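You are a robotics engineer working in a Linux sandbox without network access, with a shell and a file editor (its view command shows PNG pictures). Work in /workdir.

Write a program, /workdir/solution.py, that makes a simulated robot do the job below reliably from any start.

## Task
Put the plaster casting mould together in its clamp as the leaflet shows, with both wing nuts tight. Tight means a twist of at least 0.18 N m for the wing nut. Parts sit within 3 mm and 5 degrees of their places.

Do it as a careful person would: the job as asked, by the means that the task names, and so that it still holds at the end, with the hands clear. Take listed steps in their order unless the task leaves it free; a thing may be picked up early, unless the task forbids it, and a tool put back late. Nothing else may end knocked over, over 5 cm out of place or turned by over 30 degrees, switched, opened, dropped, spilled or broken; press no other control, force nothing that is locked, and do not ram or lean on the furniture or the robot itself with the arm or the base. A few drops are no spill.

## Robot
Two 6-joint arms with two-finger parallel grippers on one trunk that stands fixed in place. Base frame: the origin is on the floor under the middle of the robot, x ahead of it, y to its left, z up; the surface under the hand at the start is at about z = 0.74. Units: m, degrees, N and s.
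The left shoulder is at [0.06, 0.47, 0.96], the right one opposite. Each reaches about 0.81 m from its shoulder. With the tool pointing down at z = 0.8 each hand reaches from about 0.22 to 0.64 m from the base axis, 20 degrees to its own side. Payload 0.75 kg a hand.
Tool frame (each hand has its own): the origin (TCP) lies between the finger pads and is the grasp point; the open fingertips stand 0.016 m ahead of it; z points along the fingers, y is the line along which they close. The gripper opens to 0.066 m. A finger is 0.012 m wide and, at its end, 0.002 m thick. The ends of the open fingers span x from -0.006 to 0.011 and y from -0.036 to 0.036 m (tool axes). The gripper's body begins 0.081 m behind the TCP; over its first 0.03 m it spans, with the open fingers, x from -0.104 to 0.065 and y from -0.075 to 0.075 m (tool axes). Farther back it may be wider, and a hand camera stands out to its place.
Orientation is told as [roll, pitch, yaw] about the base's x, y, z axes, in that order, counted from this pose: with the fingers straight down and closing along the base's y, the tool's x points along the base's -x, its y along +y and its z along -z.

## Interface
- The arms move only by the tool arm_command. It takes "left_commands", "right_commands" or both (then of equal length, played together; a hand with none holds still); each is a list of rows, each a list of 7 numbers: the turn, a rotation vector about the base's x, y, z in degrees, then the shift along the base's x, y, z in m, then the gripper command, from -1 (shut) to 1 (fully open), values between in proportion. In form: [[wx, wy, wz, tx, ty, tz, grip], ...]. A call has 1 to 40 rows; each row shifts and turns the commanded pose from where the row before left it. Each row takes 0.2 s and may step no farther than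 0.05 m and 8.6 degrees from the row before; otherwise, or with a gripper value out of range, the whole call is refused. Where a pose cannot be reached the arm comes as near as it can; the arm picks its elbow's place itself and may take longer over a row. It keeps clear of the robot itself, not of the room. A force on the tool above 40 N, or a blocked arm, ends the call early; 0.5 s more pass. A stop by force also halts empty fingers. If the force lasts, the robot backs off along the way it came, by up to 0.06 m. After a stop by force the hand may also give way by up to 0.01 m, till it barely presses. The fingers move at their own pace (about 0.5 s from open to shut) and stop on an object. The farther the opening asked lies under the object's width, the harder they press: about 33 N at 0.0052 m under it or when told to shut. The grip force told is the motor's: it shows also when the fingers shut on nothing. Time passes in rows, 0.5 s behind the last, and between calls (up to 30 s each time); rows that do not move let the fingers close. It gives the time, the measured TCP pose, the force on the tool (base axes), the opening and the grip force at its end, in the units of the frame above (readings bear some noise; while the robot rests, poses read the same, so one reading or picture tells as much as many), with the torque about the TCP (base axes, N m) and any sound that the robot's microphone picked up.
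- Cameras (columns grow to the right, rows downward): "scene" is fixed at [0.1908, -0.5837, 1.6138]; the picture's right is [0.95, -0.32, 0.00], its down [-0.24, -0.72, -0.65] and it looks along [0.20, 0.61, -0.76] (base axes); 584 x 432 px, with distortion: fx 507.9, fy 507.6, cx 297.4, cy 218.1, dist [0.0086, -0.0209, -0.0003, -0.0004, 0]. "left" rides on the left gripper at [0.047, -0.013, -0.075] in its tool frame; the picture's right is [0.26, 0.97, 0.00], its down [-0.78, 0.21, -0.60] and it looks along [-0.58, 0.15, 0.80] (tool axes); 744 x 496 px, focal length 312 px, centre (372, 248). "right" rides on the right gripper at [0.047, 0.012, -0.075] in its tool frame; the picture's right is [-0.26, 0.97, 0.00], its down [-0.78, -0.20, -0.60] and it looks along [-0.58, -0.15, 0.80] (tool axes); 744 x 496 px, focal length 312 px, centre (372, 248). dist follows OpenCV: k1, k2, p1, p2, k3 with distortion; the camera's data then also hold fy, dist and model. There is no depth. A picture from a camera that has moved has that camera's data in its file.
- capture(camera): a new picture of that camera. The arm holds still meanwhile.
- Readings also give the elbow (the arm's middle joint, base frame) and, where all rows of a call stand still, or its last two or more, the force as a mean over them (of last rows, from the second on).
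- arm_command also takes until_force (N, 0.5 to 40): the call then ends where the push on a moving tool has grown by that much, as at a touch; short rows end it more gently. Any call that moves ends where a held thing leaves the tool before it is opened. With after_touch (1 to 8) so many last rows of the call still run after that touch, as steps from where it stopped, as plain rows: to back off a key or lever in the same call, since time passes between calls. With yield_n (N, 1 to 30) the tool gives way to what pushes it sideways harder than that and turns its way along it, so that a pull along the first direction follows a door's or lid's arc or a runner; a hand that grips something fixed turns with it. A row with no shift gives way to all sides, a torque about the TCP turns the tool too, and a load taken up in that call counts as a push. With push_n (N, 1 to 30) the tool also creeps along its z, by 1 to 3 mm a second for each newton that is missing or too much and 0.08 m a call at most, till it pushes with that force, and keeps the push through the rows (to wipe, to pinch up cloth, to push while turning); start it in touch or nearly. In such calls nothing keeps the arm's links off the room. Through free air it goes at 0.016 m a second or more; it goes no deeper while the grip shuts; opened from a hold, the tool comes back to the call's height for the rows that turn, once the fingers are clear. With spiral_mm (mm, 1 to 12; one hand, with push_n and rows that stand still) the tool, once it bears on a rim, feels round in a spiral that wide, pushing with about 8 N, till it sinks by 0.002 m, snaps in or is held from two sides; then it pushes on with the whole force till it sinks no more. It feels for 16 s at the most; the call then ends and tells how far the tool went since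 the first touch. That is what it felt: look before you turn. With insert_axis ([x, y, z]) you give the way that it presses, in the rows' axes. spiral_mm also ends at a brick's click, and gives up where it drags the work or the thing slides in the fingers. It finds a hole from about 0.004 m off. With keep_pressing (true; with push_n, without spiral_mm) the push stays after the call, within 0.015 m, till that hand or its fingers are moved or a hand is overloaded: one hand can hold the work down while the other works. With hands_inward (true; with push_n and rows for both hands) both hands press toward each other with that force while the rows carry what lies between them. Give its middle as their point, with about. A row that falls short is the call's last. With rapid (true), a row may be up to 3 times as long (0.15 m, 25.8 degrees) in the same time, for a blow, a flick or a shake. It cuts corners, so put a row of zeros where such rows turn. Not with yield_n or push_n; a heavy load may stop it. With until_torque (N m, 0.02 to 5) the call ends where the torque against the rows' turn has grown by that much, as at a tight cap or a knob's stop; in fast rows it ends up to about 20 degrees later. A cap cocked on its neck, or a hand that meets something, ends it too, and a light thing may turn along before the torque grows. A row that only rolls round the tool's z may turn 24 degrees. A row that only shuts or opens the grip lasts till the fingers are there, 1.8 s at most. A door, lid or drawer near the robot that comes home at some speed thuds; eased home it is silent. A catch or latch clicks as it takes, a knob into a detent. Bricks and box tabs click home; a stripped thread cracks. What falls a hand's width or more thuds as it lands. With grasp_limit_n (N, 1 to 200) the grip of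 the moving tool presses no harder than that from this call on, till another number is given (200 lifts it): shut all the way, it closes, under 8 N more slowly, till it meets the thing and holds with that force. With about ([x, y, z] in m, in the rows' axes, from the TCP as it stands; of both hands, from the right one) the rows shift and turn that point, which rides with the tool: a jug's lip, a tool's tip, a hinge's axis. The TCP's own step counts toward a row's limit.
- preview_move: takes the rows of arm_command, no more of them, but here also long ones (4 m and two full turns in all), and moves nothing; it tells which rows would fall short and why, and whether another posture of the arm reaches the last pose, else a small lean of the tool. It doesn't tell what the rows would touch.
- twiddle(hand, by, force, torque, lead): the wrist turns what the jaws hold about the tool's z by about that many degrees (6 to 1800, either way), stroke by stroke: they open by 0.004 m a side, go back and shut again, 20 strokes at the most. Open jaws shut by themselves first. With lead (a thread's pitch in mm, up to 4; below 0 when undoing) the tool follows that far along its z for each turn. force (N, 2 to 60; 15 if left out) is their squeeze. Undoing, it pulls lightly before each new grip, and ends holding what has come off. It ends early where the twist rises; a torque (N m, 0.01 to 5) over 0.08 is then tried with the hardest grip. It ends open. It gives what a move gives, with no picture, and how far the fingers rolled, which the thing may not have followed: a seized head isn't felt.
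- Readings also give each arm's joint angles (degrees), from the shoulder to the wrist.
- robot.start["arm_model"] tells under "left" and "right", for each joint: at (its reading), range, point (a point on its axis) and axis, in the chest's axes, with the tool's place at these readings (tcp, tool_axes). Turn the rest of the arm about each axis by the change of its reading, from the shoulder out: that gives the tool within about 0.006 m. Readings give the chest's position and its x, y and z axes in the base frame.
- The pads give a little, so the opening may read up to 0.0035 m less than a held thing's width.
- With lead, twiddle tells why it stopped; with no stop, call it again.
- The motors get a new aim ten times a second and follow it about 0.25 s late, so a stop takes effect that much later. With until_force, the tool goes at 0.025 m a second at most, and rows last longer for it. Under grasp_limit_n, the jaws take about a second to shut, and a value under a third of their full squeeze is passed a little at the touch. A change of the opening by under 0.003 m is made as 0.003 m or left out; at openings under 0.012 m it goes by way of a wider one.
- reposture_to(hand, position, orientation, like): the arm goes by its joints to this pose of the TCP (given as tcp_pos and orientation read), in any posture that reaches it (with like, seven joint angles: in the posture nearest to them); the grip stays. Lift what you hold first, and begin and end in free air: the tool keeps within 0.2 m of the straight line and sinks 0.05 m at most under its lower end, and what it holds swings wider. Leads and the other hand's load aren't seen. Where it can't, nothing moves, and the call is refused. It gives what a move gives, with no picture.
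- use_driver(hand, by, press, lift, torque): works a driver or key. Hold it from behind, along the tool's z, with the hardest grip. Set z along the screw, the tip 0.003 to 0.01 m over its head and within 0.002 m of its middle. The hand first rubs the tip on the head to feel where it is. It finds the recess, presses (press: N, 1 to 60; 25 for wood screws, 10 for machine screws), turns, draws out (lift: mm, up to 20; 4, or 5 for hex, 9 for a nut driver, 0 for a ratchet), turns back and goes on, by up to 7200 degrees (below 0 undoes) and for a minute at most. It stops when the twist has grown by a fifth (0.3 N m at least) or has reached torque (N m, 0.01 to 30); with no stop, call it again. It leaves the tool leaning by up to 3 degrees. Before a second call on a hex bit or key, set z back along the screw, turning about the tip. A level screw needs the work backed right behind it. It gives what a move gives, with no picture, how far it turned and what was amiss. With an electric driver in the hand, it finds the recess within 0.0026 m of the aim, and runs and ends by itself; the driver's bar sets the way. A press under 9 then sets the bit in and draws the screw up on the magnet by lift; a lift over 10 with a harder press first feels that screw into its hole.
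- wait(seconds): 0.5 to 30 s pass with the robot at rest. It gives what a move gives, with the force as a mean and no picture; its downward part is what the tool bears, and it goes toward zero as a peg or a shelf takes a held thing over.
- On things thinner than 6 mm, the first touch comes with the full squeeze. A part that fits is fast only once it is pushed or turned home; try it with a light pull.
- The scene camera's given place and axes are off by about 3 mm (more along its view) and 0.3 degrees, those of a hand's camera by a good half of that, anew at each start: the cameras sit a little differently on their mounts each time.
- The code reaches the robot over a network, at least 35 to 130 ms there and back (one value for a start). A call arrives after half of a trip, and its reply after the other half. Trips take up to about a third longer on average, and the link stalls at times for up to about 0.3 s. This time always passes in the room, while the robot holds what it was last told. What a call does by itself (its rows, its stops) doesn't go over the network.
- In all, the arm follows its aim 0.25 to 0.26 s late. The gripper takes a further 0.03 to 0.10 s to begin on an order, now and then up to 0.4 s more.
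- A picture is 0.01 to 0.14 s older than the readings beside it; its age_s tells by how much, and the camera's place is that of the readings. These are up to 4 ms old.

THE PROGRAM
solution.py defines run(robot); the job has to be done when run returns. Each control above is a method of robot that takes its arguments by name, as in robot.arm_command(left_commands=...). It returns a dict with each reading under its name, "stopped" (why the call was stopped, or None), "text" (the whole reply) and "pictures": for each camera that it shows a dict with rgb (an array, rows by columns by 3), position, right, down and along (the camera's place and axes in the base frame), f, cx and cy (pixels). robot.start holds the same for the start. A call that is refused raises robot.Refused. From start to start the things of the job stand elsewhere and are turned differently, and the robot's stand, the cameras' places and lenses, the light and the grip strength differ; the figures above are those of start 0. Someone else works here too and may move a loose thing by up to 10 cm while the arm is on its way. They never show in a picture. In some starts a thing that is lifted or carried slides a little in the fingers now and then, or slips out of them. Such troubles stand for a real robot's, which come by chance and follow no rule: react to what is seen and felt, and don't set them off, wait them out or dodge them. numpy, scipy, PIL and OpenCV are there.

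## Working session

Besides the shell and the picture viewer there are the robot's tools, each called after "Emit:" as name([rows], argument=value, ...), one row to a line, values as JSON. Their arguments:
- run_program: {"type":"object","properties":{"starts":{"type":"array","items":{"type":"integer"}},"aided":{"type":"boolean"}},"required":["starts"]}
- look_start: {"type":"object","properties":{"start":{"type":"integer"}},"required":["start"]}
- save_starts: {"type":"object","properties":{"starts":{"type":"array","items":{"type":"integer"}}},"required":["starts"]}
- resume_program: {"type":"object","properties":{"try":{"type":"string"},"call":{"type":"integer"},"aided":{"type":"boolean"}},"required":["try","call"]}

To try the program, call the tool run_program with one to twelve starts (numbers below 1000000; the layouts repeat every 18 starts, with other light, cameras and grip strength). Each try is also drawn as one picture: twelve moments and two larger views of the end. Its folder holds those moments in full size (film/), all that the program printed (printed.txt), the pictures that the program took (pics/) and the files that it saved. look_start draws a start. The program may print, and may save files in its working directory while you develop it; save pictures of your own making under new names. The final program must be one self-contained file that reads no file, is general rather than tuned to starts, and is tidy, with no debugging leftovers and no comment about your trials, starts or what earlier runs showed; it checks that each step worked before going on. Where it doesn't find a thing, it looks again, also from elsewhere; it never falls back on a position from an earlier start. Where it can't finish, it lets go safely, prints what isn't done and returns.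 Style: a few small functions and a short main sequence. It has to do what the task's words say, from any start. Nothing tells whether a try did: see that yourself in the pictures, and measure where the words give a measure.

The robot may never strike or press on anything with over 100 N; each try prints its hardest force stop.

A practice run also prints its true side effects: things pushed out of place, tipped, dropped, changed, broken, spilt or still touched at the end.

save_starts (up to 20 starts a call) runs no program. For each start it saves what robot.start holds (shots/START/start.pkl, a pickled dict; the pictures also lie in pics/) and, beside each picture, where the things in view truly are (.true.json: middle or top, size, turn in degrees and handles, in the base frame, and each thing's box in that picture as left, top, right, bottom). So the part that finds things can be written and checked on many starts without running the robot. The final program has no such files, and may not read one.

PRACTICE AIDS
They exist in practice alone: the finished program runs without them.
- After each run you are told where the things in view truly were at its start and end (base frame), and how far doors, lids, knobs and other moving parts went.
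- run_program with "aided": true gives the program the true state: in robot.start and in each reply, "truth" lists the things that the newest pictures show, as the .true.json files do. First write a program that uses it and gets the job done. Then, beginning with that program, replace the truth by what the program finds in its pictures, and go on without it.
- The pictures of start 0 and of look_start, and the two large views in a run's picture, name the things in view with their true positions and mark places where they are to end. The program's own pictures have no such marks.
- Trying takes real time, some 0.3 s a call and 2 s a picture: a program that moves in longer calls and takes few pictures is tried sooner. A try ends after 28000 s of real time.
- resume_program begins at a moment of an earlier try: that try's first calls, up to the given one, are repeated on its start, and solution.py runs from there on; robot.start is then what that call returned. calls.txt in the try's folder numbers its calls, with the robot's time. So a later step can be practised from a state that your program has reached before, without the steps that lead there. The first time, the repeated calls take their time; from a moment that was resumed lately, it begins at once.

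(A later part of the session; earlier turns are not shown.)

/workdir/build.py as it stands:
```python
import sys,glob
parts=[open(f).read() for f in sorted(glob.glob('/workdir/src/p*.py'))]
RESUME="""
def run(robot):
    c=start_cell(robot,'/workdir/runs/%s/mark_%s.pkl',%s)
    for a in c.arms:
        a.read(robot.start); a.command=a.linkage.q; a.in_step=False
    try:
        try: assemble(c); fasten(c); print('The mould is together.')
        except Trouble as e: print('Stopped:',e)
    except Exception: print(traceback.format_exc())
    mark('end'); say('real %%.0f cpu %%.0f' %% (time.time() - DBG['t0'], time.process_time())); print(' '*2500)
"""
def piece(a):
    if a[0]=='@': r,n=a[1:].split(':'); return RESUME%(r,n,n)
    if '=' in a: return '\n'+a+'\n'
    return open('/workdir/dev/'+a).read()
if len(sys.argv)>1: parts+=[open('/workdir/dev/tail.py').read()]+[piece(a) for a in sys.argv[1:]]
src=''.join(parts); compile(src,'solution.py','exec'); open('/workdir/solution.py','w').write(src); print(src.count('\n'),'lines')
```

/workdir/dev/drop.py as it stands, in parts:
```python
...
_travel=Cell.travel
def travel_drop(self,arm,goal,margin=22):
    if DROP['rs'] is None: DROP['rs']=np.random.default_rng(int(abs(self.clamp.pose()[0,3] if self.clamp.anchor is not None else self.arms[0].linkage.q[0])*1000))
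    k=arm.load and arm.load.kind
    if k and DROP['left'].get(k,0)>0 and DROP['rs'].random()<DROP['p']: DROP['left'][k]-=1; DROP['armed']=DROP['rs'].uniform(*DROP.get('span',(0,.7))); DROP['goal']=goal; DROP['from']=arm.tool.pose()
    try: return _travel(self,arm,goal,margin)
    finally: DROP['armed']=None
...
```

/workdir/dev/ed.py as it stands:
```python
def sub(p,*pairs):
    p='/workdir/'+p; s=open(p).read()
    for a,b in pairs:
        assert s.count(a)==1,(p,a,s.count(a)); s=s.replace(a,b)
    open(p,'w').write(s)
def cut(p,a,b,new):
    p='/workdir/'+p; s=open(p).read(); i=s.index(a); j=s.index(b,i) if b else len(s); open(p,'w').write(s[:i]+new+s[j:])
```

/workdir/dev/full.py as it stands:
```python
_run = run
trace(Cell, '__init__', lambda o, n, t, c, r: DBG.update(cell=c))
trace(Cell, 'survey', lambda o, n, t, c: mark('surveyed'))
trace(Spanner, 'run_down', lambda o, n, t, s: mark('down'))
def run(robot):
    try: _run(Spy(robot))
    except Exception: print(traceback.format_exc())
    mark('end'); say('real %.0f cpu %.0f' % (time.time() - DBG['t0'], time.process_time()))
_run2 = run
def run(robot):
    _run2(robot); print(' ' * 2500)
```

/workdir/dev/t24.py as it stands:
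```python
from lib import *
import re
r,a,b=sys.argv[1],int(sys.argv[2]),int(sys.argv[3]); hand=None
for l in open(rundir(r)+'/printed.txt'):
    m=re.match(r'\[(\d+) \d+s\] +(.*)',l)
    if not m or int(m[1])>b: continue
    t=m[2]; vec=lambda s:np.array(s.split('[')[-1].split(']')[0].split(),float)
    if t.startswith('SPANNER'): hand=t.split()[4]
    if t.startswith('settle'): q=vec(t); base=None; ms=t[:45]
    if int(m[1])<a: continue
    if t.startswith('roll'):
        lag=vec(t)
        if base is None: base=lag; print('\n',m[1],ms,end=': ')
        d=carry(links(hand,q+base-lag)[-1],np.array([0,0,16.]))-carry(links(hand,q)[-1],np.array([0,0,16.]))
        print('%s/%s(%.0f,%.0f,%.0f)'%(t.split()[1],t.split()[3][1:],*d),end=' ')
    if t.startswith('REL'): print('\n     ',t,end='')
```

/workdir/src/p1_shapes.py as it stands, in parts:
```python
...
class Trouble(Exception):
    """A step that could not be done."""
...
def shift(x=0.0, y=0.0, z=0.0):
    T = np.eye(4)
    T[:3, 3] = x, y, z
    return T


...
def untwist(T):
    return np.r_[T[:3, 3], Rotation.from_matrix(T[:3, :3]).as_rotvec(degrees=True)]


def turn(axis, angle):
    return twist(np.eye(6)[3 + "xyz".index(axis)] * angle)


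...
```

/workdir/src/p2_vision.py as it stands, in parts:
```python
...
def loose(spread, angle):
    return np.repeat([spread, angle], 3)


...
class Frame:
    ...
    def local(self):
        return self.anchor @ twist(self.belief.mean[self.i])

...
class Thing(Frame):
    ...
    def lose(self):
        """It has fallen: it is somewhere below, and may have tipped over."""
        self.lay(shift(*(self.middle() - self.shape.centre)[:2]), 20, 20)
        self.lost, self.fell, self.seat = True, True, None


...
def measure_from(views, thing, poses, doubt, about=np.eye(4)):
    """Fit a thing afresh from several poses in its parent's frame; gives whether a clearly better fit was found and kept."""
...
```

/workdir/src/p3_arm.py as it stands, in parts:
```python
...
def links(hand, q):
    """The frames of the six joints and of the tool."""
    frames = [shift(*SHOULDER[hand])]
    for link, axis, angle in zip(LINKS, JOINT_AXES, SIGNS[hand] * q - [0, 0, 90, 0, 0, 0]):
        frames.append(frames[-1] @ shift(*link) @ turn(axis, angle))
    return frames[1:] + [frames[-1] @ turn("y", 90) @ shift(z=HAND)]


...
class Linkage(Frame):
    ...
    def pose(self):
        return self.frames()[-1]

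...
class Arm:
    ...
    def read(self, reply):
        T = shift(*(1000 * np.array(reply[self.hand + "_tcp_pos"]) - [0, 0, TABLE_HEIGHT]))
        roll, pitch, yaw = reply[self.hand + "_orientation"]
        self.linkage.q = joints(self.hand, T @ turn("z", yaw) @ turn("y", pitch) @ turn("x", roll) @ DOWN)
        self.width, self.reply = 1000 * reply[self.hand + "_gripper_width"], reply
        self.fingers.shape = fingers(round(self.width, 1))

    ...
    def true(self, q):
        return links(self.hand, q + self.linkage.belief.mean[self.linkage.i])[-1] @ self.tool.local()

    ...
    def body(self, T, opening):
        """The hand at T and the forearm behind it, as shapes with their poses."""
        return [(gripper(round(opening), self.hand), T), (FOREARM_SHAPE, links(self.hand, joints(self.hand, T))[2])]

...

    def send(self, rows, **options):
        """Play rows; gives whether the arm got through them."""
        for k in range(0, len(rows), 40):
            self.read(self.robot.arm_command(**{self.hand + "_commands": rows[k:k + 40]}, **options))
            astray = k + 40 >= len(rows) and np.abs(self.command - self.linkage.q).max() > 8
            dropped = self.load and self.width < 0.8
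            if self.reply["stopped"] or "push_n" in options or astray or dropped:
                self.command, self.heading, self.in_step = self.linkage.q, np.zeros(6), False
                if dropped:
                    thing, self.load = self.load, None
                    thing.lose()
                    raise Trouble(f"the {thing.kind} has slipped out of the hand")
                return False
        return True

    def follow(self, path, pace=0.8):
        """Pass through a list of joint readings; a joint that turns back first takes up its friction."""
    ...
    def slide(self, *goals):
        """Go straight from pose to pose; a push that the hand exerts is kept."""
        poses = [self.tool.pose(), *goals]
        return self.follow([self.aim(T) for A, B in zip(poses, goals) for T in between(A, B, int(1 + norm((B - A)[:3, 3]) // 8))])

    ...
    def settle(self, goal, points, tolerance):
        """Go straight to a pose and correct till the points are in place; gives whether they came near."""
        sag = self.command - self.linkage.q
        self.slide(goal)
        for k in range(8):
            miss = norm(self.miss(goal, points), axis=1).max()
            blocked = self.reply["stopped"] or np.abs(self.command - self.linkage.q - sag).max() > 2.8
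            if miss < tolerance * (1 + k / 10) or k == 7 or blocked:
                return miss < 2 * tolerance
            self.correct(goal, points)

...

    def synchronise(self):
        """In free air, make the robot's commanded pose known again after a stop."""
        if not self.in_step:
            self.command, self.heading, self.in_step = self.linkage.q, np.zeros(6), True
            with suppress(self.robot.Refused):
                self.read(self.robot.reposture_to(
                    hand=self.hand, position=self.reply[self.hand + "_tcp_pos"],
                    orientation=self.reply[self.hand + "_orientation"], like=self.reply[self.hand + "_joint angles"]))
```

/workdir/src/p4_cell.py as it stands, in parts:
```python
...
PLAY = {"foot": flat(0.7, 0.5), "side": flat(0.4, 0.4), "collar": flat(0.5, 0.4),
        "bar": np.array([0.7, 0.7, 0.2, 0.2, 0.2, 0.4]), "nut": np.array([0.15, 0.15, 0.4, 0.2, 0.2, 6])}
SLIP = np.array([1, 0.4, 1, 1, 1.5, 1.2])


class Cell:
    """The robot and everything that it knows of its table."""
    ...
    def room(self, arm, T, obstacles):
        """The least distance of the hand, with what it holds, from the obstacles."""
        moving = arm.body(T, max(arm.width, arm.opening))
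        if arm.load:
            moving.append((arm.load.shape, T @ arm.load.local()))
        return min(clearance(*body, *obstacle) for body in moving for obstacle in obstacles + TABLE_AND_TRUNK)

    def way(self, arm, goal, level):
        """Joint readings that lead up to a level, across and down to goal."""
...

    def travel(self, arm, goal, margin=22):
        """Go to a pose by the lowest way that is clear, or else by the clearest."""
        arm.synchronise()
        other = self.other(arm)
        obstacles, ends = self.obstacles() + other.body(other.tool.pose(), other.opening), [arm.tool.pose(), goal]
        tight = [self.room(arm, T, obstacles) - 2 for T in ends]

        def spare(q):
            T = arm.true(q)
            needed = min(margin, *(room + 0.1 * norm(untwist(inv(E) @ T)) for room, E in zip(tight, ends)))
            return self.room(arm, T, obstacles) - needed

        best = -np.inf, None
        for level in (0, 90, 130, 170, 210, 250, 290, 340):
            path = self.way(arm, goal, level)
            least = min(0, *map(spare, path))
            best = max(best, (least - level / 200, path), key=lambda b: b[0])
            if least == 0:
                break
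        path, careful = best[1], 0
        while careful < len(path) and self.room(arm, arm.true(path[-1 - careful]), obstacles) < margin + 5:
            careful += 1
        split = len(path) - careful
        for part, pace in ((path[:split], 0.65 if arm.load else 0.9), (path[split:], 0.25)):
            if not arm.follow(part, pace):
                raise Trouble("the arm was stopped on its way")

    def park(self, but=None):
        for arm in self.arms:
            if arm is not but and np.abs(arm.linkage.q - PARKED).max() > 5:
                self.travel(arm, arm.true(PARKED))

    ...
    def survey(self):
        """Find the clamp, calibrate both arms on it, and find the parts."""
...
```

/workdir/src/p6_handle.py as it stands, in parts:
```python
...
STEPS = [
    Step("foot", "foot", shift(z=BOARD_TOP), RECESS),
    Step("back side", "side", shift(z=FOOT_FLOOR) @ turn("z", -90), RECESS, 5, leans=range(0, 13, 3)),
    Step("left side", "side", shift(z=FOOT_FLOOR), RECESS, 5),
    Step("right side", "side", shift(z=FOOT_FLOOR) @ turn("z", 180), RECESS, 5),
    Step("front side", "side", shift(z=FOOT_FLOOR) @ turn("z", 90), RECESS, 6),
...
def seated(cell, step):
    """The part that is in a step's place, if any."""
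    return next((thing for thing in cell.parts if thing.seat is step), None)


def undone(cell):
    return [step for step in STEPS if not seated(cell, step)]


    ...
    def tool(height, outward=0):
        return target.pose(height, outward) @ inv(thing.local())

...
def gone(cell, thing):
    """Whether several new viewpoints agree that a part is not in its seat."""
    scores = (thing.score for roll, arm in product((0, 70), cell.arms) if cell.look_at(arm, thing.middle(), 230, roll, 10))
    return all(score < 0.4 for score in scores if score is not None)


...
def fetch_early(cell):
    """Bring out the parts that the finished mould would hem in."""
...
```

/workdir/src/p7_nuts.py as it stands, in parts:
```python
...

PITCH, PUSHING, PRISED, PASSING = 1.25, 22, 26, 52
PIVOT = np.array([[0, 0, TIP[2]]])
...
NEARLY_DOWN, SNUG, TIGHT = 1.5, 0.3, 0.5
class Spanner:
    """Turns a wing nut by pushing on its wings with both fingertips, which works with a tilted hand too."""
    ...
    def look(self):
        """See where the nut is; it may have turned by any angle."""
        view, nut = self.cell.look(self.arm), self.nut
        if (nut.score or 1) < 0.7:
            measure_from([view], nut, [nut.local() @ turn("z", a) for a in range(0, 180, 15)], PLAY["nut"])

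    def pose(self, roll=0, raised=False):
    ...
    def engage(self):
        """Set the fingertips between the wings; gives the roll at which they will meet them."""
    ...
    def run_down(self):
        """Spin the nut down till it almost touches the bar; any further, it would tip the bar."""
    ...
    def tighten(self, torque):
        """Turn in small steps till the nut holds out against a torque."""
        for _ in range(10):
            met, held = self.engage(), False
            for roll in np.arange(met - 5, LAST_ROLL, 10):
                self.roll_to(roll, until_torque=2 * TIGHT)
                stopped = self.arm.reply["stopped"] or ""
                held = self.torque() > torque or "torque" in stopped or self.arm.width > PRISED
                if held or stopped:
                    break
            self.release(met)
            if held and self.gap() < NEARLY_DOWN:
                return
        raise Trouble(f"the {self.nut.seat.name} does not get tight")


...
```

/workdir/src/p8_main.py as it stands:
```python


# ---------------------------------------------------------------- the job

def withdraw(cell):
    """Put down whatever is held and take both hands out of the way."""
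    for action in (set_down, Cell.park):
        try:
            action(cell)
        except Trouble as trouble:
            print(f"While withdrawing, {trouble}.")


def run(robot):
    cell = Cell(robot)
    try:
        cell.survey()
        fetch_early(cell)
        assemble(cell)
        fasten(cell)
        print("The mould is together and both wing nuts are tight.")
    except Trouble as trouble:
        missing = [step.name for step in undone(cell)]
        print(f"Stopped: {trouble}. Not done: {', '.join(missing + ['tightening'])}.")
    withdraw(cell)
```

View /tmp/a.png

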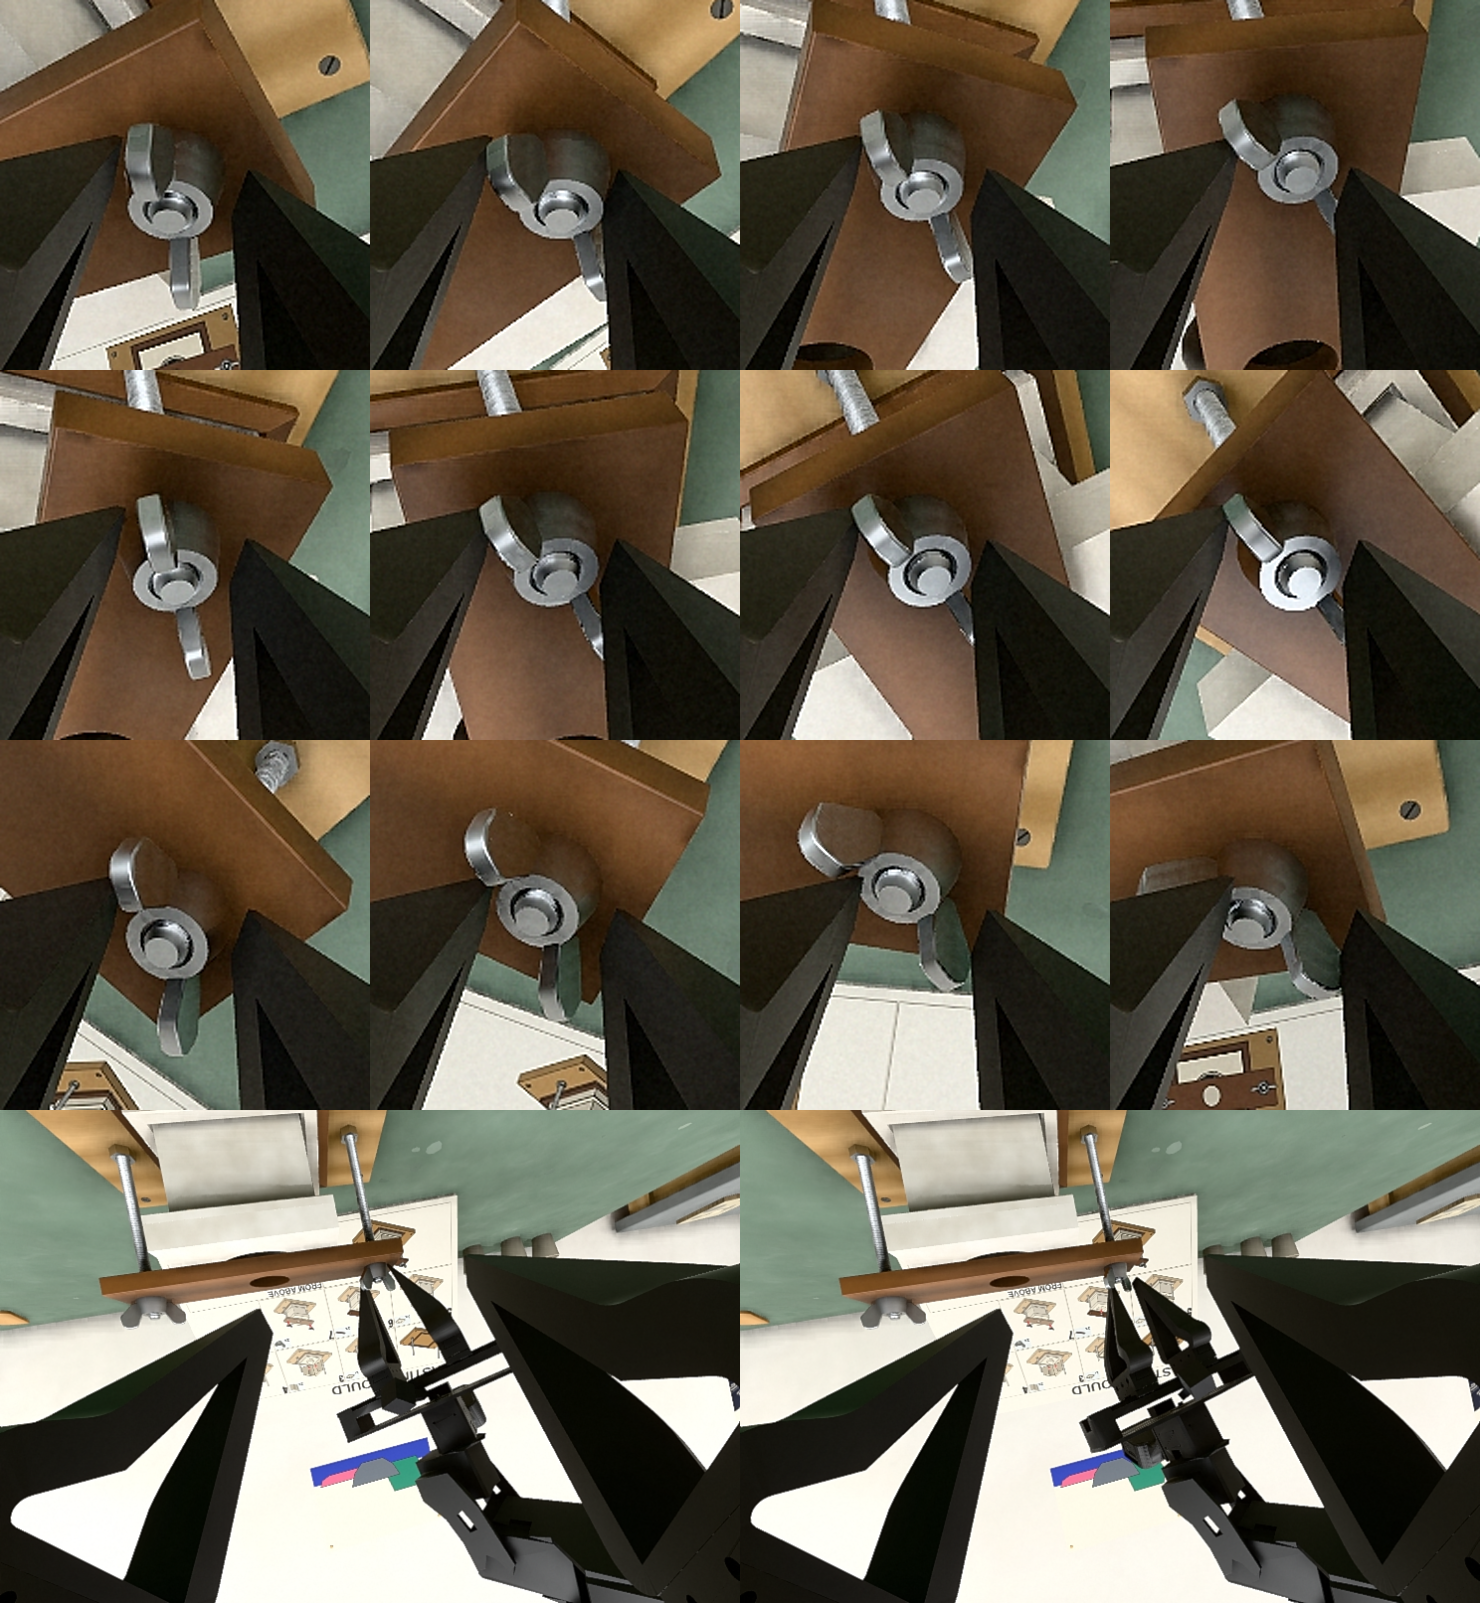

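```bash
cd /workdir/dev; python - <<'E'
from ed import *
sub('src/p7_nuts.py',
('''        """Turn in small steps till the nut holds out against a torque."""
        for _ in range(10):
            met, held = self.engage(), False
''','''        """Turn in small steps till the nut holds out against a torque. The fingertips rest on the bar, or they would ride up."""
        for _ in range(16):
            met, held = self.engage(), False
            self.arm.slide(shift(z=-SINK) @ self.arm.tool.pose())
'''),
('PITCH, PUSHING, PRISED, PASSING = 1.25, 22, 26, 52','PITCH, PUSHING, PRISED, PASSING, SINK = 1.25, 22, 26, 52, 9'))
sub('src/p3_arm.py',
('''            astray = k + 40 >= len(rows) and np.abs(self.command - self.linkage.q).max() > 8
''','''            astray = k + 40 >= len(rows) and norm(self.lag() / loose(35, 10)) > 1
'''),
('''    def send(self, rows, **options):''','''    def lag(self):
        """The twist from the tool as it is read to the tool as it is commanded."""
        return untwist(inv(links(self.hand, self.linkage.q)[-1]) @ links(self.hand, self.command)[-1])

    def send(self, rows, **options):'''))
cut('src/p3_arm.py','    def synchronise(self):',None,'''    def synchronise(self, anyway=False):
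        """In free air, make the robot's commanded pose known again; it jumps at a stop and creeps over many calls."""
        if anyway or not self.in_step:
            with suppress(self.robot.Refused):
                reply = self.robot.reposture_to(
                    hand=self.hand, position=self.reply[self.hand + "_tcp_pos"],
                    orientation=self.reply[self.hand + "_orientation"], like=self.reply[self.hand + "_joint angles"])
                self.command, self.heading, self.in_step = self.linkage.q, np.zeros(6), True
                self.read(reply)
''')
cut('src/p4_cell.py','    def travel(self','    def park(','''    def clearest_way(self, arm, goal, obstacles, levels):
        """The lowest way to goal that is clear, or else the clearest."""
        ends, best = [arm.tool.pose(), goal], (-np.inf, None)
        tight = [self.room(arm, T, obstacles) - 2 for T in ends]

        def spare(q):
            T = arm.true(q)
            needed = min(ROOMY, *(room + 0.1 * norm(untwist(inv(E) @ T)) for room, E in zip(tight, ends)))
            return self.room(arm, T, obstacles) - needed

        for level in levels:
            path = self.way(arm, goal, level)
            least = min(0, *map(spare, path))
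            best = max(best, (least - level / 200, path), key=lambda b: b[0])
            if least == 0:
                break
        return best[1]

    def travel(self, arm, goal):
        """Go to a pose, slowly over the last stretch near things. If the arm is stopped, it tries a high way once."""
        other = self.other(arm)
        obstacles = self.obstacles() + other.body(other.tool.pose(), other.opening)
        for levels in (LEVELS, LEVELS[-2:]):
            arm.synchronise(anyway=not arm.load and self.room(arm, arm.tool.pose(), obstacles) > ROOMY + 5)
            path = self.clearest_way(arm, goal, obstacles, levels)
            split = len(path)
            while split and self.room(arm, arm.true(path[split - 1]), obstacles) < ROOMY + 5:
                split -= 1
            if arm.follow(path[:split], 0.65 if arm.load else 0.9) and arm.follow(path[split:], 0.25):
                return
        raise Trouble("the arm was stopped on its way")

''')
sub('src/p4_cell.py',('SLIP = np.array([1, 0.4, 1, 1, 1.5, 1.2])\n','SLIP = np.array([1, 0.4, 1, 1, 1.5, 1.2])\nROOMY, LEVELS = 22, (0, 90, 130, 170, 210, 250, 290, 340)\n'))
sub('dev/drop.py',('def travel_drop(self,arm,goal,margin=22):','def travel_drop(self,arm,goal):'),('_travel(self,arm,goal,margin)','_travel(self,arm,goal)'))
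E
cat > e28.py <<'E'
def assemble(c): pass
def fasten(cell):
    left, right = (seated(cell, step) for step in STEPS[-2:])
    for nut, torque in ((right, SNUG), (left, TIGHT), (right, TIGHT), (left, TIGHT)):
        Spanner(cell, nut).tighten(torque)
E
cd ..; grep -n "travel(" src/*.py | grep -v "goal)" | cut -c1-150; python build.py e28.py @056_start84:547
```

```text
src/p4_cell.py:116:                self.travel(arm, arm.true(PARKED))
src/p4_cell.py:124:                self.travel(arm, T)
src/p4_cell.py:141:            self.travel(watcher, best[1])
src/p6_handle.py:72:    cell.travel(arm, arm.within_reach(thing.origin @ tool @ shift(z=-BACK_OFF)))
src/p6_handle.py:187:    cell.travel(arm, arm.within_reach(above))
src/p7_nuts.py:23:        cell.travel(self.arm, self.pose(raised=True))
1929 lines
```

Emit:
resume_program(try="056_start84", call=547, aided=true)

```text
start 84: the program ran to its end; ended at 1219 s after 228 calls; force stops 0; side effects: none; picture: runs/060_start84/film.png
truly, at the start (base frame, m): mould foot middle [0.393, 0.135, 0.754], turned -93.0 degrees; mould side middle [0.402, -0.267, 0.775], turned -141.0 degrees; mould side middle [0.329, -0.181, 0.775], turned 179.0 degrees; mould side middle [0.509, -0.277, 0.775], turned -68.0 degrees; mould side middle [0.72, -0.341, 0.775], turned -98.0 degrees; pouring collar middle [0.35, 0.292, 0.751], turned 39.0 degrees; clamp bar middle [0.613, 0.225, 0.746], turned -77.0 degrees; wing nut middle [0.444, -0.403, 0.75], turned 63.0 degrees; wing nut middle [0.42, 0.024, 0.75], turned -5.0 degrees
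truly, at the end (base frame, m): mould foot middle [0.536, -0.049, 0.772], turned -180.0 degrees; mould side middle [0.506, -0.05, 0.807], turned -90.0 degrees; mould side middle [0.536, -0.08, 0.807], turned 0.0 degrees; mould side middle [0.536, -0.02, 0.807], turned 180.0 degrees; pouring collar middle [0.537, -0.05, 0.847], turned 180.0 degrees; clamp bar middle [0.536, -0.049, 0.864], turned -90.0 degrees; wing nut middle [0.535, 0.035, 0.881], turned 147.0 degrees; wing nut middle [0.535, -0.135, 0.88], turned 147.0 degrees; leaflet middle [0.809, 0.007, 0.873], turned -84.0 degrees
```

```bash
cd /workdir/dev; python t24.py 60.84 0 2000; tail -3 ../runs/060_start84/printed.txt | cut -c1-200
```

```text
 557 settle 2 calls miss [ 0.2 -0.3  2.4] max 0.9 : -32/.10(0,0,0) -22/.10(-0,0,-0) -12/.12(-1,1,-0) -3/.09(-1,1,0) 8/.15(-1,1,-1) 17/.12(-0,1,0) 27/.14(0,1,-0) 37/.14(-0,1,-0) 47/.14(0,1,1) 58/.08(-0,1,0) 68/.14(-0,1,0) 77/.14(0,2,-0) 87/.09(0,1,0) 97/.11(0,1,-0) 107/.14(-0,1,-0) 118/.08(0,1,-0) 127/.12(1,1,0) 137/.11(0,1,-1) 147/.15(-0,1,-0) 157/.13(-0,1,-0) 
      REL met -27 gap 0.45 yaw 16 [(124, -91.0, 0), (141, 48.0, 0), (141, -74.0, 0)]
 584 settle 2 calls miss [ 0.8 -0.5 -0.1] max 1.0 : -41/.07(0,0,0) -31/.08(0,1,1) -21/.10(-0,1,1) -10/.07(-0,0,0) -1/.08(-0,0,-0) 9/.10(1,1,-0) 19/.10(-0,1,-1) 29/.15(1,1,-1) 39/.09(1,1,-0) 49/.13(1,1,0) 59/.10(0,1,0) 69/.10(1,1,-0) 79/.15(1,1,-0) 89/.12(1,1,0) 99/.12(0,1,-0) 109/.14(1,1,-0) 119/.14(1,0,-1) 129/.12(2,-0,-0) 139/.10(1,-1,-0) 149/.12(-0,-0,-1) 159/.10(-0,-1,-1) 
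      REL met -35 gap -0.43 yaw 15 [(124, -91.0, 0), (141, 48.0, 0), (140, 105.0, 0)]
 613 settle 3 calls miss [ 1.  -0.6  0.8] max 1.3 : -40/.10(0,0,0) -29/.15(-0,-2,0) -20/.18(-1,-2,-0) -10/.10(-2,-2,-0) 1/.13(-2,-2,-0) 11/.08(-2,0,0) 20/.10(-1,-0,-0) 31/.05(-1,2,-0) 40/.12(1,1,0) 51/.12(-0,1,0) 61/.19(0,-0,0) 71/.10(0,-1,-1) 80/.11(0,-0,0) 91/.09(-0,-0,-0) 100/.11(-1,0,0) 111/.12(-1,1,-0) 121/.09(-1,1,-0) 131/.13(0,-0,-0) 140/.18(-1,-1,-1) 151/.16(-1,-0,-0) 161/.16(-1,-1,-1) 
      REL met -34 gap -0.94 yaw 14 [(124, -90.0, 1), (141, 48.0, 0), (140, -76.0, 0)]
 640 settle 1 calls miss [-0.2 -0.6  0.4] max 0.7 : -39/.09(0,0,0) -29/.15(-1,-1,-1) -19/.09(-2,1,-1) -9/.14(-1,-0,-1) 1/.15(-1,1,-0) 11/.19(0,1,-1) 21/.08(0,5,-1) 31/.12(1,3,-1) 41/.18(2,2,-0) 51/.18(1,2,-1) 61/.22(0,2,-1) 71/.24(0,2,-1) 81/.21(0,2,-1) 91/.24(-0,2,-1) 101/.43(1,1,-0) 
      REL met -34 gap -0.68 yaw 74 [(124, -90.0, 1), (141, 49.0, 0), (139, 164.0, 0)]
 666 settle 1 calls miss [ 0.4  0.3 -0.5] max 0.5 : -63/.10(0,0,0) -53/.19(1,-1,-1) -42/.16(2,3,3) -33/.18(3,1,5) -22/.08(4,1,6) -13/.26(4,-0,8) -3/.31(3,-2,9) 8/.17(1,-1,7) 17/.41(-1,-2,6) 28/.02(4,0,22) 
      REL met -57 gap 0.84 yaw 67 [(124, -90.0, 1), (141, -23.0, 0), (140, 165.0, 0)]
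 684 settle 2 calls miss [ 0.8 -0.2  2.7] max 1.2 : 9/.11(0,0,0) 19/.12(-1,-1,1) 29/.11(-2,-3,1) 38/.44(-2,-3,1) 49/.02(5,-2,23) 
      REL met 14 gap 0.94 yaw 41 [(124, -90.0, 1), (141, -49.0, 0), (140, 168.0, 0)]
 697 settle 2 calls miss [ 0.2 -0.3  1. ] max 0.5 : 36/.12(0,0,0) 46/.17(-1,-1,1) 56/.17(0,0,1) 66/.16(-1,-1,0) 76/.05(-1,2,0) 86/.07(-2,3,-1) 96/.17(-3,1,-0) 106/.15(-2,2,-1) 116/.14(-4,2,-1) 126/.10(-3,3,-1) 136/.18(-4,3,-1) 146/.14(-3,3,-2) 155/.47(-1,4,-1) 
      REL met 41 gap 0.46 yaw 115 [(124, -90.0, 0), (141, -154.0, 0), (140, 169.0, 0)]
 719 settle 4 calls miss [-0.1  0.1  1.5] max 0.5 : -39/.15(0,0,0) -30/.15(-0,0,-0) -20/.15(1,0,0) -10/.23(2,-0,1) 0/.34(2,-2,1) 11/.13(-0,-1,-1) 20/.21(0,-0,-1) 31/.05(6,1,6) 
      REL met -34 gap 0.47 yaw 66 [(124, -90.0, 0), (141, 156.0, 0), (140, 168.0, 0)]
 735 settle 2 calls miss [-0.1 -0.2  0.2] max 0.2 : 10/.04(0,0,0) 20/.08(1,-2,2) 30/.09(-1,-3,2) 39/.63(-1,-4,3) 
      REL met 15 gap 0.59 yaw 64 [(124, -90.0, 0), (141, 154.0, 0), (140, 169.0, 0)]
 752 settle 3 calls miss [-0.6  0.   0.5] max 0.7 : -103/.04(0,0,0) -93/.05(-0,-0,1) -83/.18(-1,3,1) -74/.34(-1,3,1) -64/.36(-2,3,1) -57/.22(-2,4,9) 
      REL met -98 gap -0.49 yaw 56 [(124, -90.0, 0), (141, 154.0, 0), (140, 146.0, 0)]
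 770 settle 1 calls miss [ -4.    1.5 -11.1] max 5: 12/.11(0,0,0) 23/.11(-1,-1,-1) 32/.07(-2,-1,4) 42/.76(-3,-2,5) 
      REL met 18 gap 0.45 yaw 58 [(124, -90.0, 0), (141, 147.0, 0), (140, 147.0, 0)][775 1219s] MARK end
[775 1219s] real 408 cpu 22
                                                                                                                                                                                                        
```

```bash
cd /workdir/dev; for d in ../runs/056_start* ../runs/060_start84 ../runs/044_start* ../runs/042_start*; do awk '/SPANNER/{s=1} s&&/ look /{print}' $d/printed.txt | grep -o "nu[0-9]*" | sed 's/nu//' | sort -n | head -6 | tr '\n' ' '; echo $d; done
python - <<'E'
from ed import *
sub('src/p3_arm.py',
('''        sag = self.command - self.linkage.q
        self.slide(goal)''','''        sag = self.lag()
        self.slide(goal)'''),
('''np.abs(self.command - self.linkage.q - sag).max() > 2.8''','''norm((self.lag() - sag) / loose(18, 4.5)) > 1'''))
E
```

```text
84 84 85 86 86 87 ../runs/056_start82
69 70 77 79 79 80 ../runs/056_start83
27 28 44 48 49 51 ../runs/056_start84
44 46 68 71 72 74 ../runs/056_start85
41 44 45 47 54 63 ../runs/056_start86
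41 51 67 70 73 74 ../runs/056_start87
59 60 64 66 77 78 ../runs/056_start88
36 37 43 72 73 73 ../runs/056_start89
30 47 48 55 65 66 ../runs/060_start84
../runs/044_start55
22 33 37 37 38 39 ../runs/044_start57
58 78 80 81 81 82 ../runs/044_start60
../runs/044_start61
../runs/044_start62
../runs/044_start66
27 27 43 51 74 75 ../runs/044_start67
64 66 71 72 73 73 ../runs/044_start70
76 80 80 80 82 82 ../runs/042_start54
69 75 75 78 79 79 ../runs/042_start56
66 78 79 80 80 81 ../runs/042_start59
../runs/042_start60
../runs/042_start61
59 60 62 64 65 65 ../runs/042_start63
../runs/042_start67
../runs/042_start70
```

```bash
cd /workdir/dev; python - <<'E'
from ed import *
sub('src/p7_nuts.py',
('''        if (nut.score or 1) < 0.7:
            measure_from([view], nut, [nut.local() @ turn("z", a) for a in range(0, 180, 15)], PLAY["nut"])
''','''        if nut.score is not None and nut.score < 0.7:
            measure_from([view], nut, [nut.local() @ turn("z", a) for a in range(0, 180, 15)], PLAY["nut"])
            if nut.score < 0.2:
                raise Trouble(f"the {nut.seat.name} is not to be seen on its rod")
'''))
cut('src/p7_nuts.py','def fasten(cell):',None,'''def fasten(cell):
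    """Run both nuts down, then tighten them in turn, so that the bar stays level; gives whether that worked."""
    left, right = (seated(cell, step) for step in STEPS[-2:])
    try:
        for nut in (left, right):
            Spanner(cell, nut).run_down()
        for nut, torque in ((right, SNUG), (left, TIGHT), (right, TIGHT), (left, TIGHT)):
            Spanner(cell, nut).tighten(torque)
    except Trouble as trouble:
        print(f"Trying again, since {trouble}.")
        if gone(cell, nut):
            nut.lose()
        return False
    return True
''')
cut('src/p8_main.py','def run(robot):',None,'''def run(robot):
    cell = Cell(robot)
    try:
        cell.survey()
        fetch_early(cell)
        for _ in range(4):
            assemble(cell)
            if fasten(cell):
                break
        else:
            raise Trouble("the wing nuts do not get tight")
        print("The mould is together and both wing nuts are tight.")
    except Trouble as trouble:
        missing = [step.name for step in undone(cell)]
        print(f"Stopped: {trouble}. Not done: {', '.join(missing + ['tightening'])}.")
    withdraw(cell)
''')
E
cd ..; python build.py full.py
```

```text
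1938 lines
```

Emit:
run_program(starts=[90,91,92,93,94,95,96,97,98,99], aided=true)

```text
start 90: the program ran to its end; ended at 1203 s after 734 calls; force stops 0; side effects: none; picture: runs/061_start90/film.png
truly, at the start (base frame, m): mould foot middle [0.335, 0.266, 0.754], turned 130.0 degrees; mould side middle [0.441, -0.287, 0.775], turned 176.0 degrees; mould side middle [0.316, -0.048, 0.775], turned -31.0 degrees; mould side middle [0.613, 0.074, 0.775], turned 25.0 degrees; mould side middle [0.619, -0.157, 0.775], turned -78.0 degrees; pouring collar middle [0.369, 0.452, 0.751], turned 80.0 degrees; clamp bar middle [0.518, 0.3, 0.746], turned 78.0 degrees; wing nut middle [0.555, -0.333, 0.75], turned -33.0 degrees; wing nut middle [0.357, -0.148, 0.75], turned 101.0 degrees
truly, at the end (base frame, m): mould foot middle [0.485, 0.001, 0.772], turned 0.0 degrees; mould side middle [0.485, -0.03, 0.807], turned 1.0 degrees; mould side middle [0.485, 0.03, 0.807], turned -180.0 degrees; mould side middle [0.454, 0.0, 0.807], turned -90.0 degrees; pouring collar middle [0.485, -0.001, 0.847], turned -90.0 degrees; clamp bar middle [0.484, 0.001, 0.864], turned 90.0 degrees; wing nut middle [0.485, 0.085, 0.88], turned 128.0 degrees; wing nut middle [0.485, -0.085, 0.88], turned 151.0 degrees

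start 91: the program ran to its end; ended at 1772 s after 1031 calls; force stops 0; side effects: none; picture: runs/061_start91/film.png
truly, at the start (base frame, m): mould foot middle [0.481, 0.252, 0.754], turned 154.0 degrees; mould side middle [0.579, -0.138, 0.775], turned -86.0 degrees; mould side middle [0.432, -0.034, 0.775], turned 154.0 degrees; mould side middle [0.567, -0.354, 0.775], turned 164.0 degrees; mould side middle [0.323, -0.118, 0.775], turned -125.0 degrees; pouring collar middle [0.476, 0.444, 0.751], turned 51.0 degrees; clamp bar middle [0.661, 0.426, 0.746], turned 56.0 degrees; wing nut middle [0.597, -0.271, 0.75], turned 16.0 degrees; wing nut middle [0.445, 0.037, 0.75], turned 45.0 degrees
truly, at the end (base frame, m): mould foot middle [0.584, 0.051, 0.772], turned 90.0 degrees; mould side middle [0.584, 0.02, 0.807], turned 0.0 degrees; mould side middle [0.554, 0.05, 0.807], turned -90.0 degrees; mould side middle [0.584, 0.081, 0.807], turned 180.0 degrees; pouring collar middle [0.584, 0.051, 0.847], turned -91.0 degrees; clamp bar middle [0.585, 0.051, 0.864], turned -90.0 degrees; wing nut middle [0.585, -0.035, 0.88], turned -44.0 degrees; wing nut middle [0.585, 0.135, 0.88], turned -97.0 degrees

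start 92: the program ran to its end; ended at 1252 s after 774 calls; force stops 0; side effects: none; picture: runs/061_start92/film.png
truly, at the start (base frame, m): mould foot middle [0.427, 0.229, 0.754], turned -1.0 degrees; mould side middle [0.544, -0.203, 0.775], turned 157.0 degrees; mould side middle [0.464, -0.331, 0.775], turned 127.0 degrees; mould side middle [0.635, 0.075, 0.775], turned -61.0 degrees; mould side middle [0.626, -0.325, 0.775], turned -74.0 degrees; pouring collar middle [0.468, 0.42, 0.751], turned -178.0 degrees; clamp bar middle [0.72, 0.291, 0.746], turned -12.0 degrees; wing nut middle [0.433, -0.213, 0.75], turned -40.0 degrees; wing nut middle [0.298, -0.268, 0.75], turned -61.0 degrees
truly, at the end (base frame, m): mould foot middle [0.486, 0.0, 0.772], turned -90.0 degrees; mould side middle [0.516, -0.001, 0.807], turned 90.0 degrees; mould side middle [0.455, 0.0, 0.807], turned -90.0 degrees; mould side middle [0.486, 0.03, 0.807], turned 180.0 degrees; mould side middle [0.485, -0.03, 0.807], turned 0.0 degrees; pouring collar middle [0.485, 0.0, 0.847], turned -1.0 degrees; clamp bar middle [0.485, 0.001, 0.864], turned -91.0 degrees; wing nut middle [0.485, 0.085, 0.88], turned 70.0 degrees; wing nut middle [0.485, -0.085, 0.88], turned -52.0 degrees

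start 93: the program ran to its end; ended at 1827 s after 999 calls; force stops 0; side effects: none; picture: runs/061_start93/film.png
truly, at the start (base frame, m): mould foot middle [0.502, 0.153, 0.754], turned -168.0 degrees; mould side middle [0.383, -0.015, 0.775], turned -22.0 degrees; mould side middle [0.393, -0.311, 0.775], turned 148.0 degrees; mould side middle [0.682, -0.22, 0.775], turned 38.0 degrees; mould side middle [0.5, -0.306, 0.775], turned -57.0 degrees; pouring collar middle [0.547, 0.311, 0.751], turned -115.0 degrees; clamp bar middle [0.67, 0.225, 0.746], turned 88.0 degrees; wing nut middle [0.709, -0.348, 0.75], turned 34.0 degrees; wing nut middle [0.609, -0.487, 0.75], turned -32.0 degrees
truly, at the end (base frame, m): mould foot middle [0.536, -0.05, 0.772], turned 180.0 degrees; mould side middle [0.536, -0.08, 0.807], turned 0.0 degrees; mould side middle [0.506, -0.049, 0.807], turned -90.0 degrees; mould side middle [0.537, -0.019, 0.807], turned 180.0 degrees; pouring collar middle [0.537, -0.05, 0.847], turned 179.0 degrees; clamp bar middle [0.536, -0.049, 0.864], turned -90.0 degrees; wing nut middle [0.535, -0.135, 0.88], turned -31.0 degrees; wing nut middle [0.535, 0.035, 0.88], turned 134.0 degrees

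start 94: the program ran to its end; ended at 1264 s after 755 calls; force stops 0; side effects: none; picture: runs/061_start94/film.png
truly, at the start (base frame, m): mould foot middle [0.351, 0.371, 0.754], turned -149.0 degrees; mould side middle [0.571, -0.103, 0.775], turned 55.0 degrees; mould side middle [0.397, 0.222, 0.775], turned -6.0 degrees; mould side middle [0.486, 0.025, 0.775], turned 168.0 degrees; mould side middle [0.385, -0.091, 0.775], turned 62.0 degrees; pouring collar middle [0.39, 0.63, 0.751], turned -61.0 degrees; clamp bar middle [0.683, 0.358, 0.746], turned 83.0 degrees; wing nut middle [0.692, 0.111, 0.75], turned 162.0 degrees; wing nut middle [0.405, 0.107, 0.75], turned 135.0 degrees
truly, at the end (base frame, m): mould foot middle [0.535, 0.25, 0.772], turned -180.0 degrees; mould side middle [0.504, 0.251, 0.807], turned -90.0 degrees; mould side middle [0.535, 0.281, 0.807], turned -180.0 degrees; mould side middle [0.535, 0.221, 0.807], turned 0.0 degrees; pouring collar middle [0.536, 0.25, 0.847], turned -180.0 degrees; clamp bar middle [0.536, 0.251, 0.864], turned 90.0 degrees; wing nut middle [0.535, 0.335, 0.88], turned 149.0 degrees; wing nut middle [0.535, 0.165, 0.88], turned 57.0 degrees

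start 95: the program ran to its end; ended at 742 s after 305 calls; force stops 0; side effects: none; picture: runs/061_start95/film.png
truly, at the start (base frame, m): mould foot middle [0.373, 0.192, 0.754], turned 62.0 degrees; mould side middle [0.619, -0.093, 0.775], turned 75.0 degrees; mould side middle [0.476, -0.407, 0.775], turned -112.0 degrees; mould side middle [0.321, -0.018, 0.775], turned -132.0 degrees; mould side middle [0.559, -0.326, 0.775], turned 90.0 degrees; pouring collar middle [0.334, 0.444, 0.751], turned 114.0 degrees; clamp bar middle [0.58, 0.334, 0.746], turned -43.0 degrees; wing nut middle [0.372, -0.216, 0.75], turned -89.0 degrees; wing nut middle [0.45, -0.195, 0.75], turned 96.0 degrees
truly, at the end (base frame, m):

start 96: the program ran to its end; ended at 1417 s after 851 calls; force stops 1, the hardest at 40 N; side effects: none; picture: runs/061_start96/film.png
truly, at the start (base frame, m): mould foot middle [0.338, 0.238, 0.754], turned 84.0 degrees; mould side middle [0.517, -0.194, 0.775], turned 62.0 degrees; mould side middle [0.576, -0.311, 0.775], turned 154.0 degrees; mould side middle [0.667, -0.062, 0.775], turned -100.0 degrees; mould side middle [0.334, -0.271, 0.775], turned -12.0 degrees; pouring collar middle [0.443, 0.43, 0.751], turned 149.0 degrees; clamp bar middle [0.659, 0.129, 0.746], turned 91.0 degrees; wing nut middle [0.396, -0.153, 0.75], turned -3.0 degrees; wing nut middle [0.316, -0.057, 0.75], turned -174.0 degrees
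truly, at the end (base frame, m): mould foot middle [0.485, 0.0, 0.772], turned 0.0 degrees; mould side middle [0.484, -0.031, 0.807], turned 0.0 degrees; mould side middle [0.485, 0.03, 0.807], turned -180.0 degrees; mould side middle [0.454, 0.0, 0.807], turned -90.0 degrees; pouring collar middle [0.484, 0.0, 0.847], turned 0.0 degrees; clamp bar middle [0.485, 0.001, 0.864], turned -91.0 degrees; wing nut middle [0.485, -0.085, 0.88], turned -169.0 degrees; wing nut middle [0.485, 0.085, 0.88], turned 135.0 degrees

start 97: the program ran to its end; ended at 372 s after 174 calls; force stops 0; side effects: none; picture: runs/061_start97/film.png
truly, at the start (base frame, m): mould foot middle [0.38, 0.238, 0.754], turned -66.0 degrees; mould side middle [0.527, -0.052, 0.775], turned -26.0 degrees; mould side middle [0.435, -0.245, 0.775], turned -134.0 degrees; mould side middle [0.541, -0.302, 0.775], turned -113.0 degrees; mould side middle [0.523, -0.153, 0.775], turned 109.0 degrees; pouring collar middle [0.527, 0.418, 0.751], turned -25.0 degrees; clamp bar middle [0.726, 0.434, 0.746], turned 58.0 degrees; wing nut middle [0.314, -0.046, 0.75], turned -65.0 degrees; wing nut middle [0.465, 0.099, 0.75], turned 22.0 degrees
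truly, at the end (base frame, m): mould foot middle [0.584, 0.101, 0.772], turned -180.0 degrees; mould side middle [0.585, 0.07, 0.807], turned 0.0 degrees; mould side middle [0.439, -0.236, 0.775], turned -135.0 degrees; mould side middle [0.541, -0.302, 0.775], turned -113.0 degrees; mould side middle [0.523, -0.153, 0.775], turned 109.0 degrees; pouring collar middle [0.527, 0.418, 0.751], turned -25.0 degrees; clamp bar middle [0.726, 0.434, 0.746], turned 58.0 degrees; wing nut middle [0.314, -0.046, 0.75], turned -65.0 degrees; wing nut middle [0.465, 0.099, 0.75], turned 22.0 degrees

start 98: the program ran to its end; ended at 1226 s after 714 calls; force stops 0; side effects: none; picture: runs/061_start98/film.png
truly, at the start (base frame, m): mould foot middle [0.36, -0.131, 0.754], turned 132.0 degrees; mould side middle [0.608, -0.47, 0.775], turned -87.0 degrees; mould side middle [0.486, -0.381, 0.775], turned -140.0 degrees; mould side middle [0.679, -0.237, 0.775], turned 89.0 degrees; mould side middle [0.317, -0.313, 0.775], turned 153.0 degrees; pouring collar middle [0.445, 0.29, 0.751], turned -69.0 degrees; clamp bar middle [0.664, 0.297, 0.746], turned -163.0 degrees; wing nut middle [0.372, -0.409, 0.75], turned 32.0 degrees; wing nut middle [0.492, -0.271, 0.75], turned -156.0 degrees
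truly, at the end (base frame, m): mould foot middle [0.535, -0.05, 0.772], turned 90.0 degrees; mould side middle [0.536, -0.019, 0.807], turned 180.0 degrees; mould side middle [0.566, -0.049, 0.807], turned 90.0 degrees; mould side middle [0.505, -0.049, 0.807], turned -90.0 degrees; mould side middle [0.535, -0.08, 0.807], turned 0.0 degrees; pouring collar middle [0.535, -0.048, 0.847], turned 0.0 degrees; clamp bar middle [0.535, -0.049, 0.864], turned -91.0 degrees; wing nut middle [0.535, -0.135, 0.88], turned 106.0 degrees; wing nut middle [0.535, 0.035, 0.88], turned 33.0 degrees

start 99: the program ran to its end; ended at 1064 s after 487 calls; force stops 0; side effects: none; picture: runs/061_start99/film.png
truly, at the start (base frame, m): mould foot middle [0.341, 0.043, 0.754], turned 2.0 degrees; mould side middle [0.352, -0.139, 0.775], turned 28.0 degrees; mould side middle [0.419, -0.396, 0.775], turned 16.0 degrees; mould side middle [0.395, -0.333, 0.775], turned 0.0 degrees; mould side middle [0.583, -0.178, 0.775], turned 83.0 degrees; pouring collar middle [0.368, 0.212, 0.751], turned -16.0 degrees; clamp bar middle [0.627, 0.239, 0.746], turned 48.0 degrees; wing nut middle [0.592, -0.347, 0.75], turned -160.0 degrees; wing nut middle [0.589, -0.409, 0.75], turned -126.0 degrees
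truly, at the end (base frame, m): mould foot middle [0.485, -0.099, 0.772], turned 0.0 degrees; mould side middle [0.515, -0.1, 0.807], turned 89.0 degrees; mould side middle [0.486, -0.06, 0.809], turned 180.0 degrees; mould side middle [0.317, 0.098, 0.775], turned -60.0 degrees; mould side middle [0.53, -0.185, 0.779], turned 133.0 degrees; pouring collar middle [0.368, 0.212, 0.751], turned -16.0 degrees; clamp bar middle [0.627, 0.239, 0.746], turned 48.0 degrees; wing nut middle [0.592, -0.347, 0.75], turned -160.0 degrees; wing nut middle [0.589, -0.409, 0.75], turned -126.0 degrees
```

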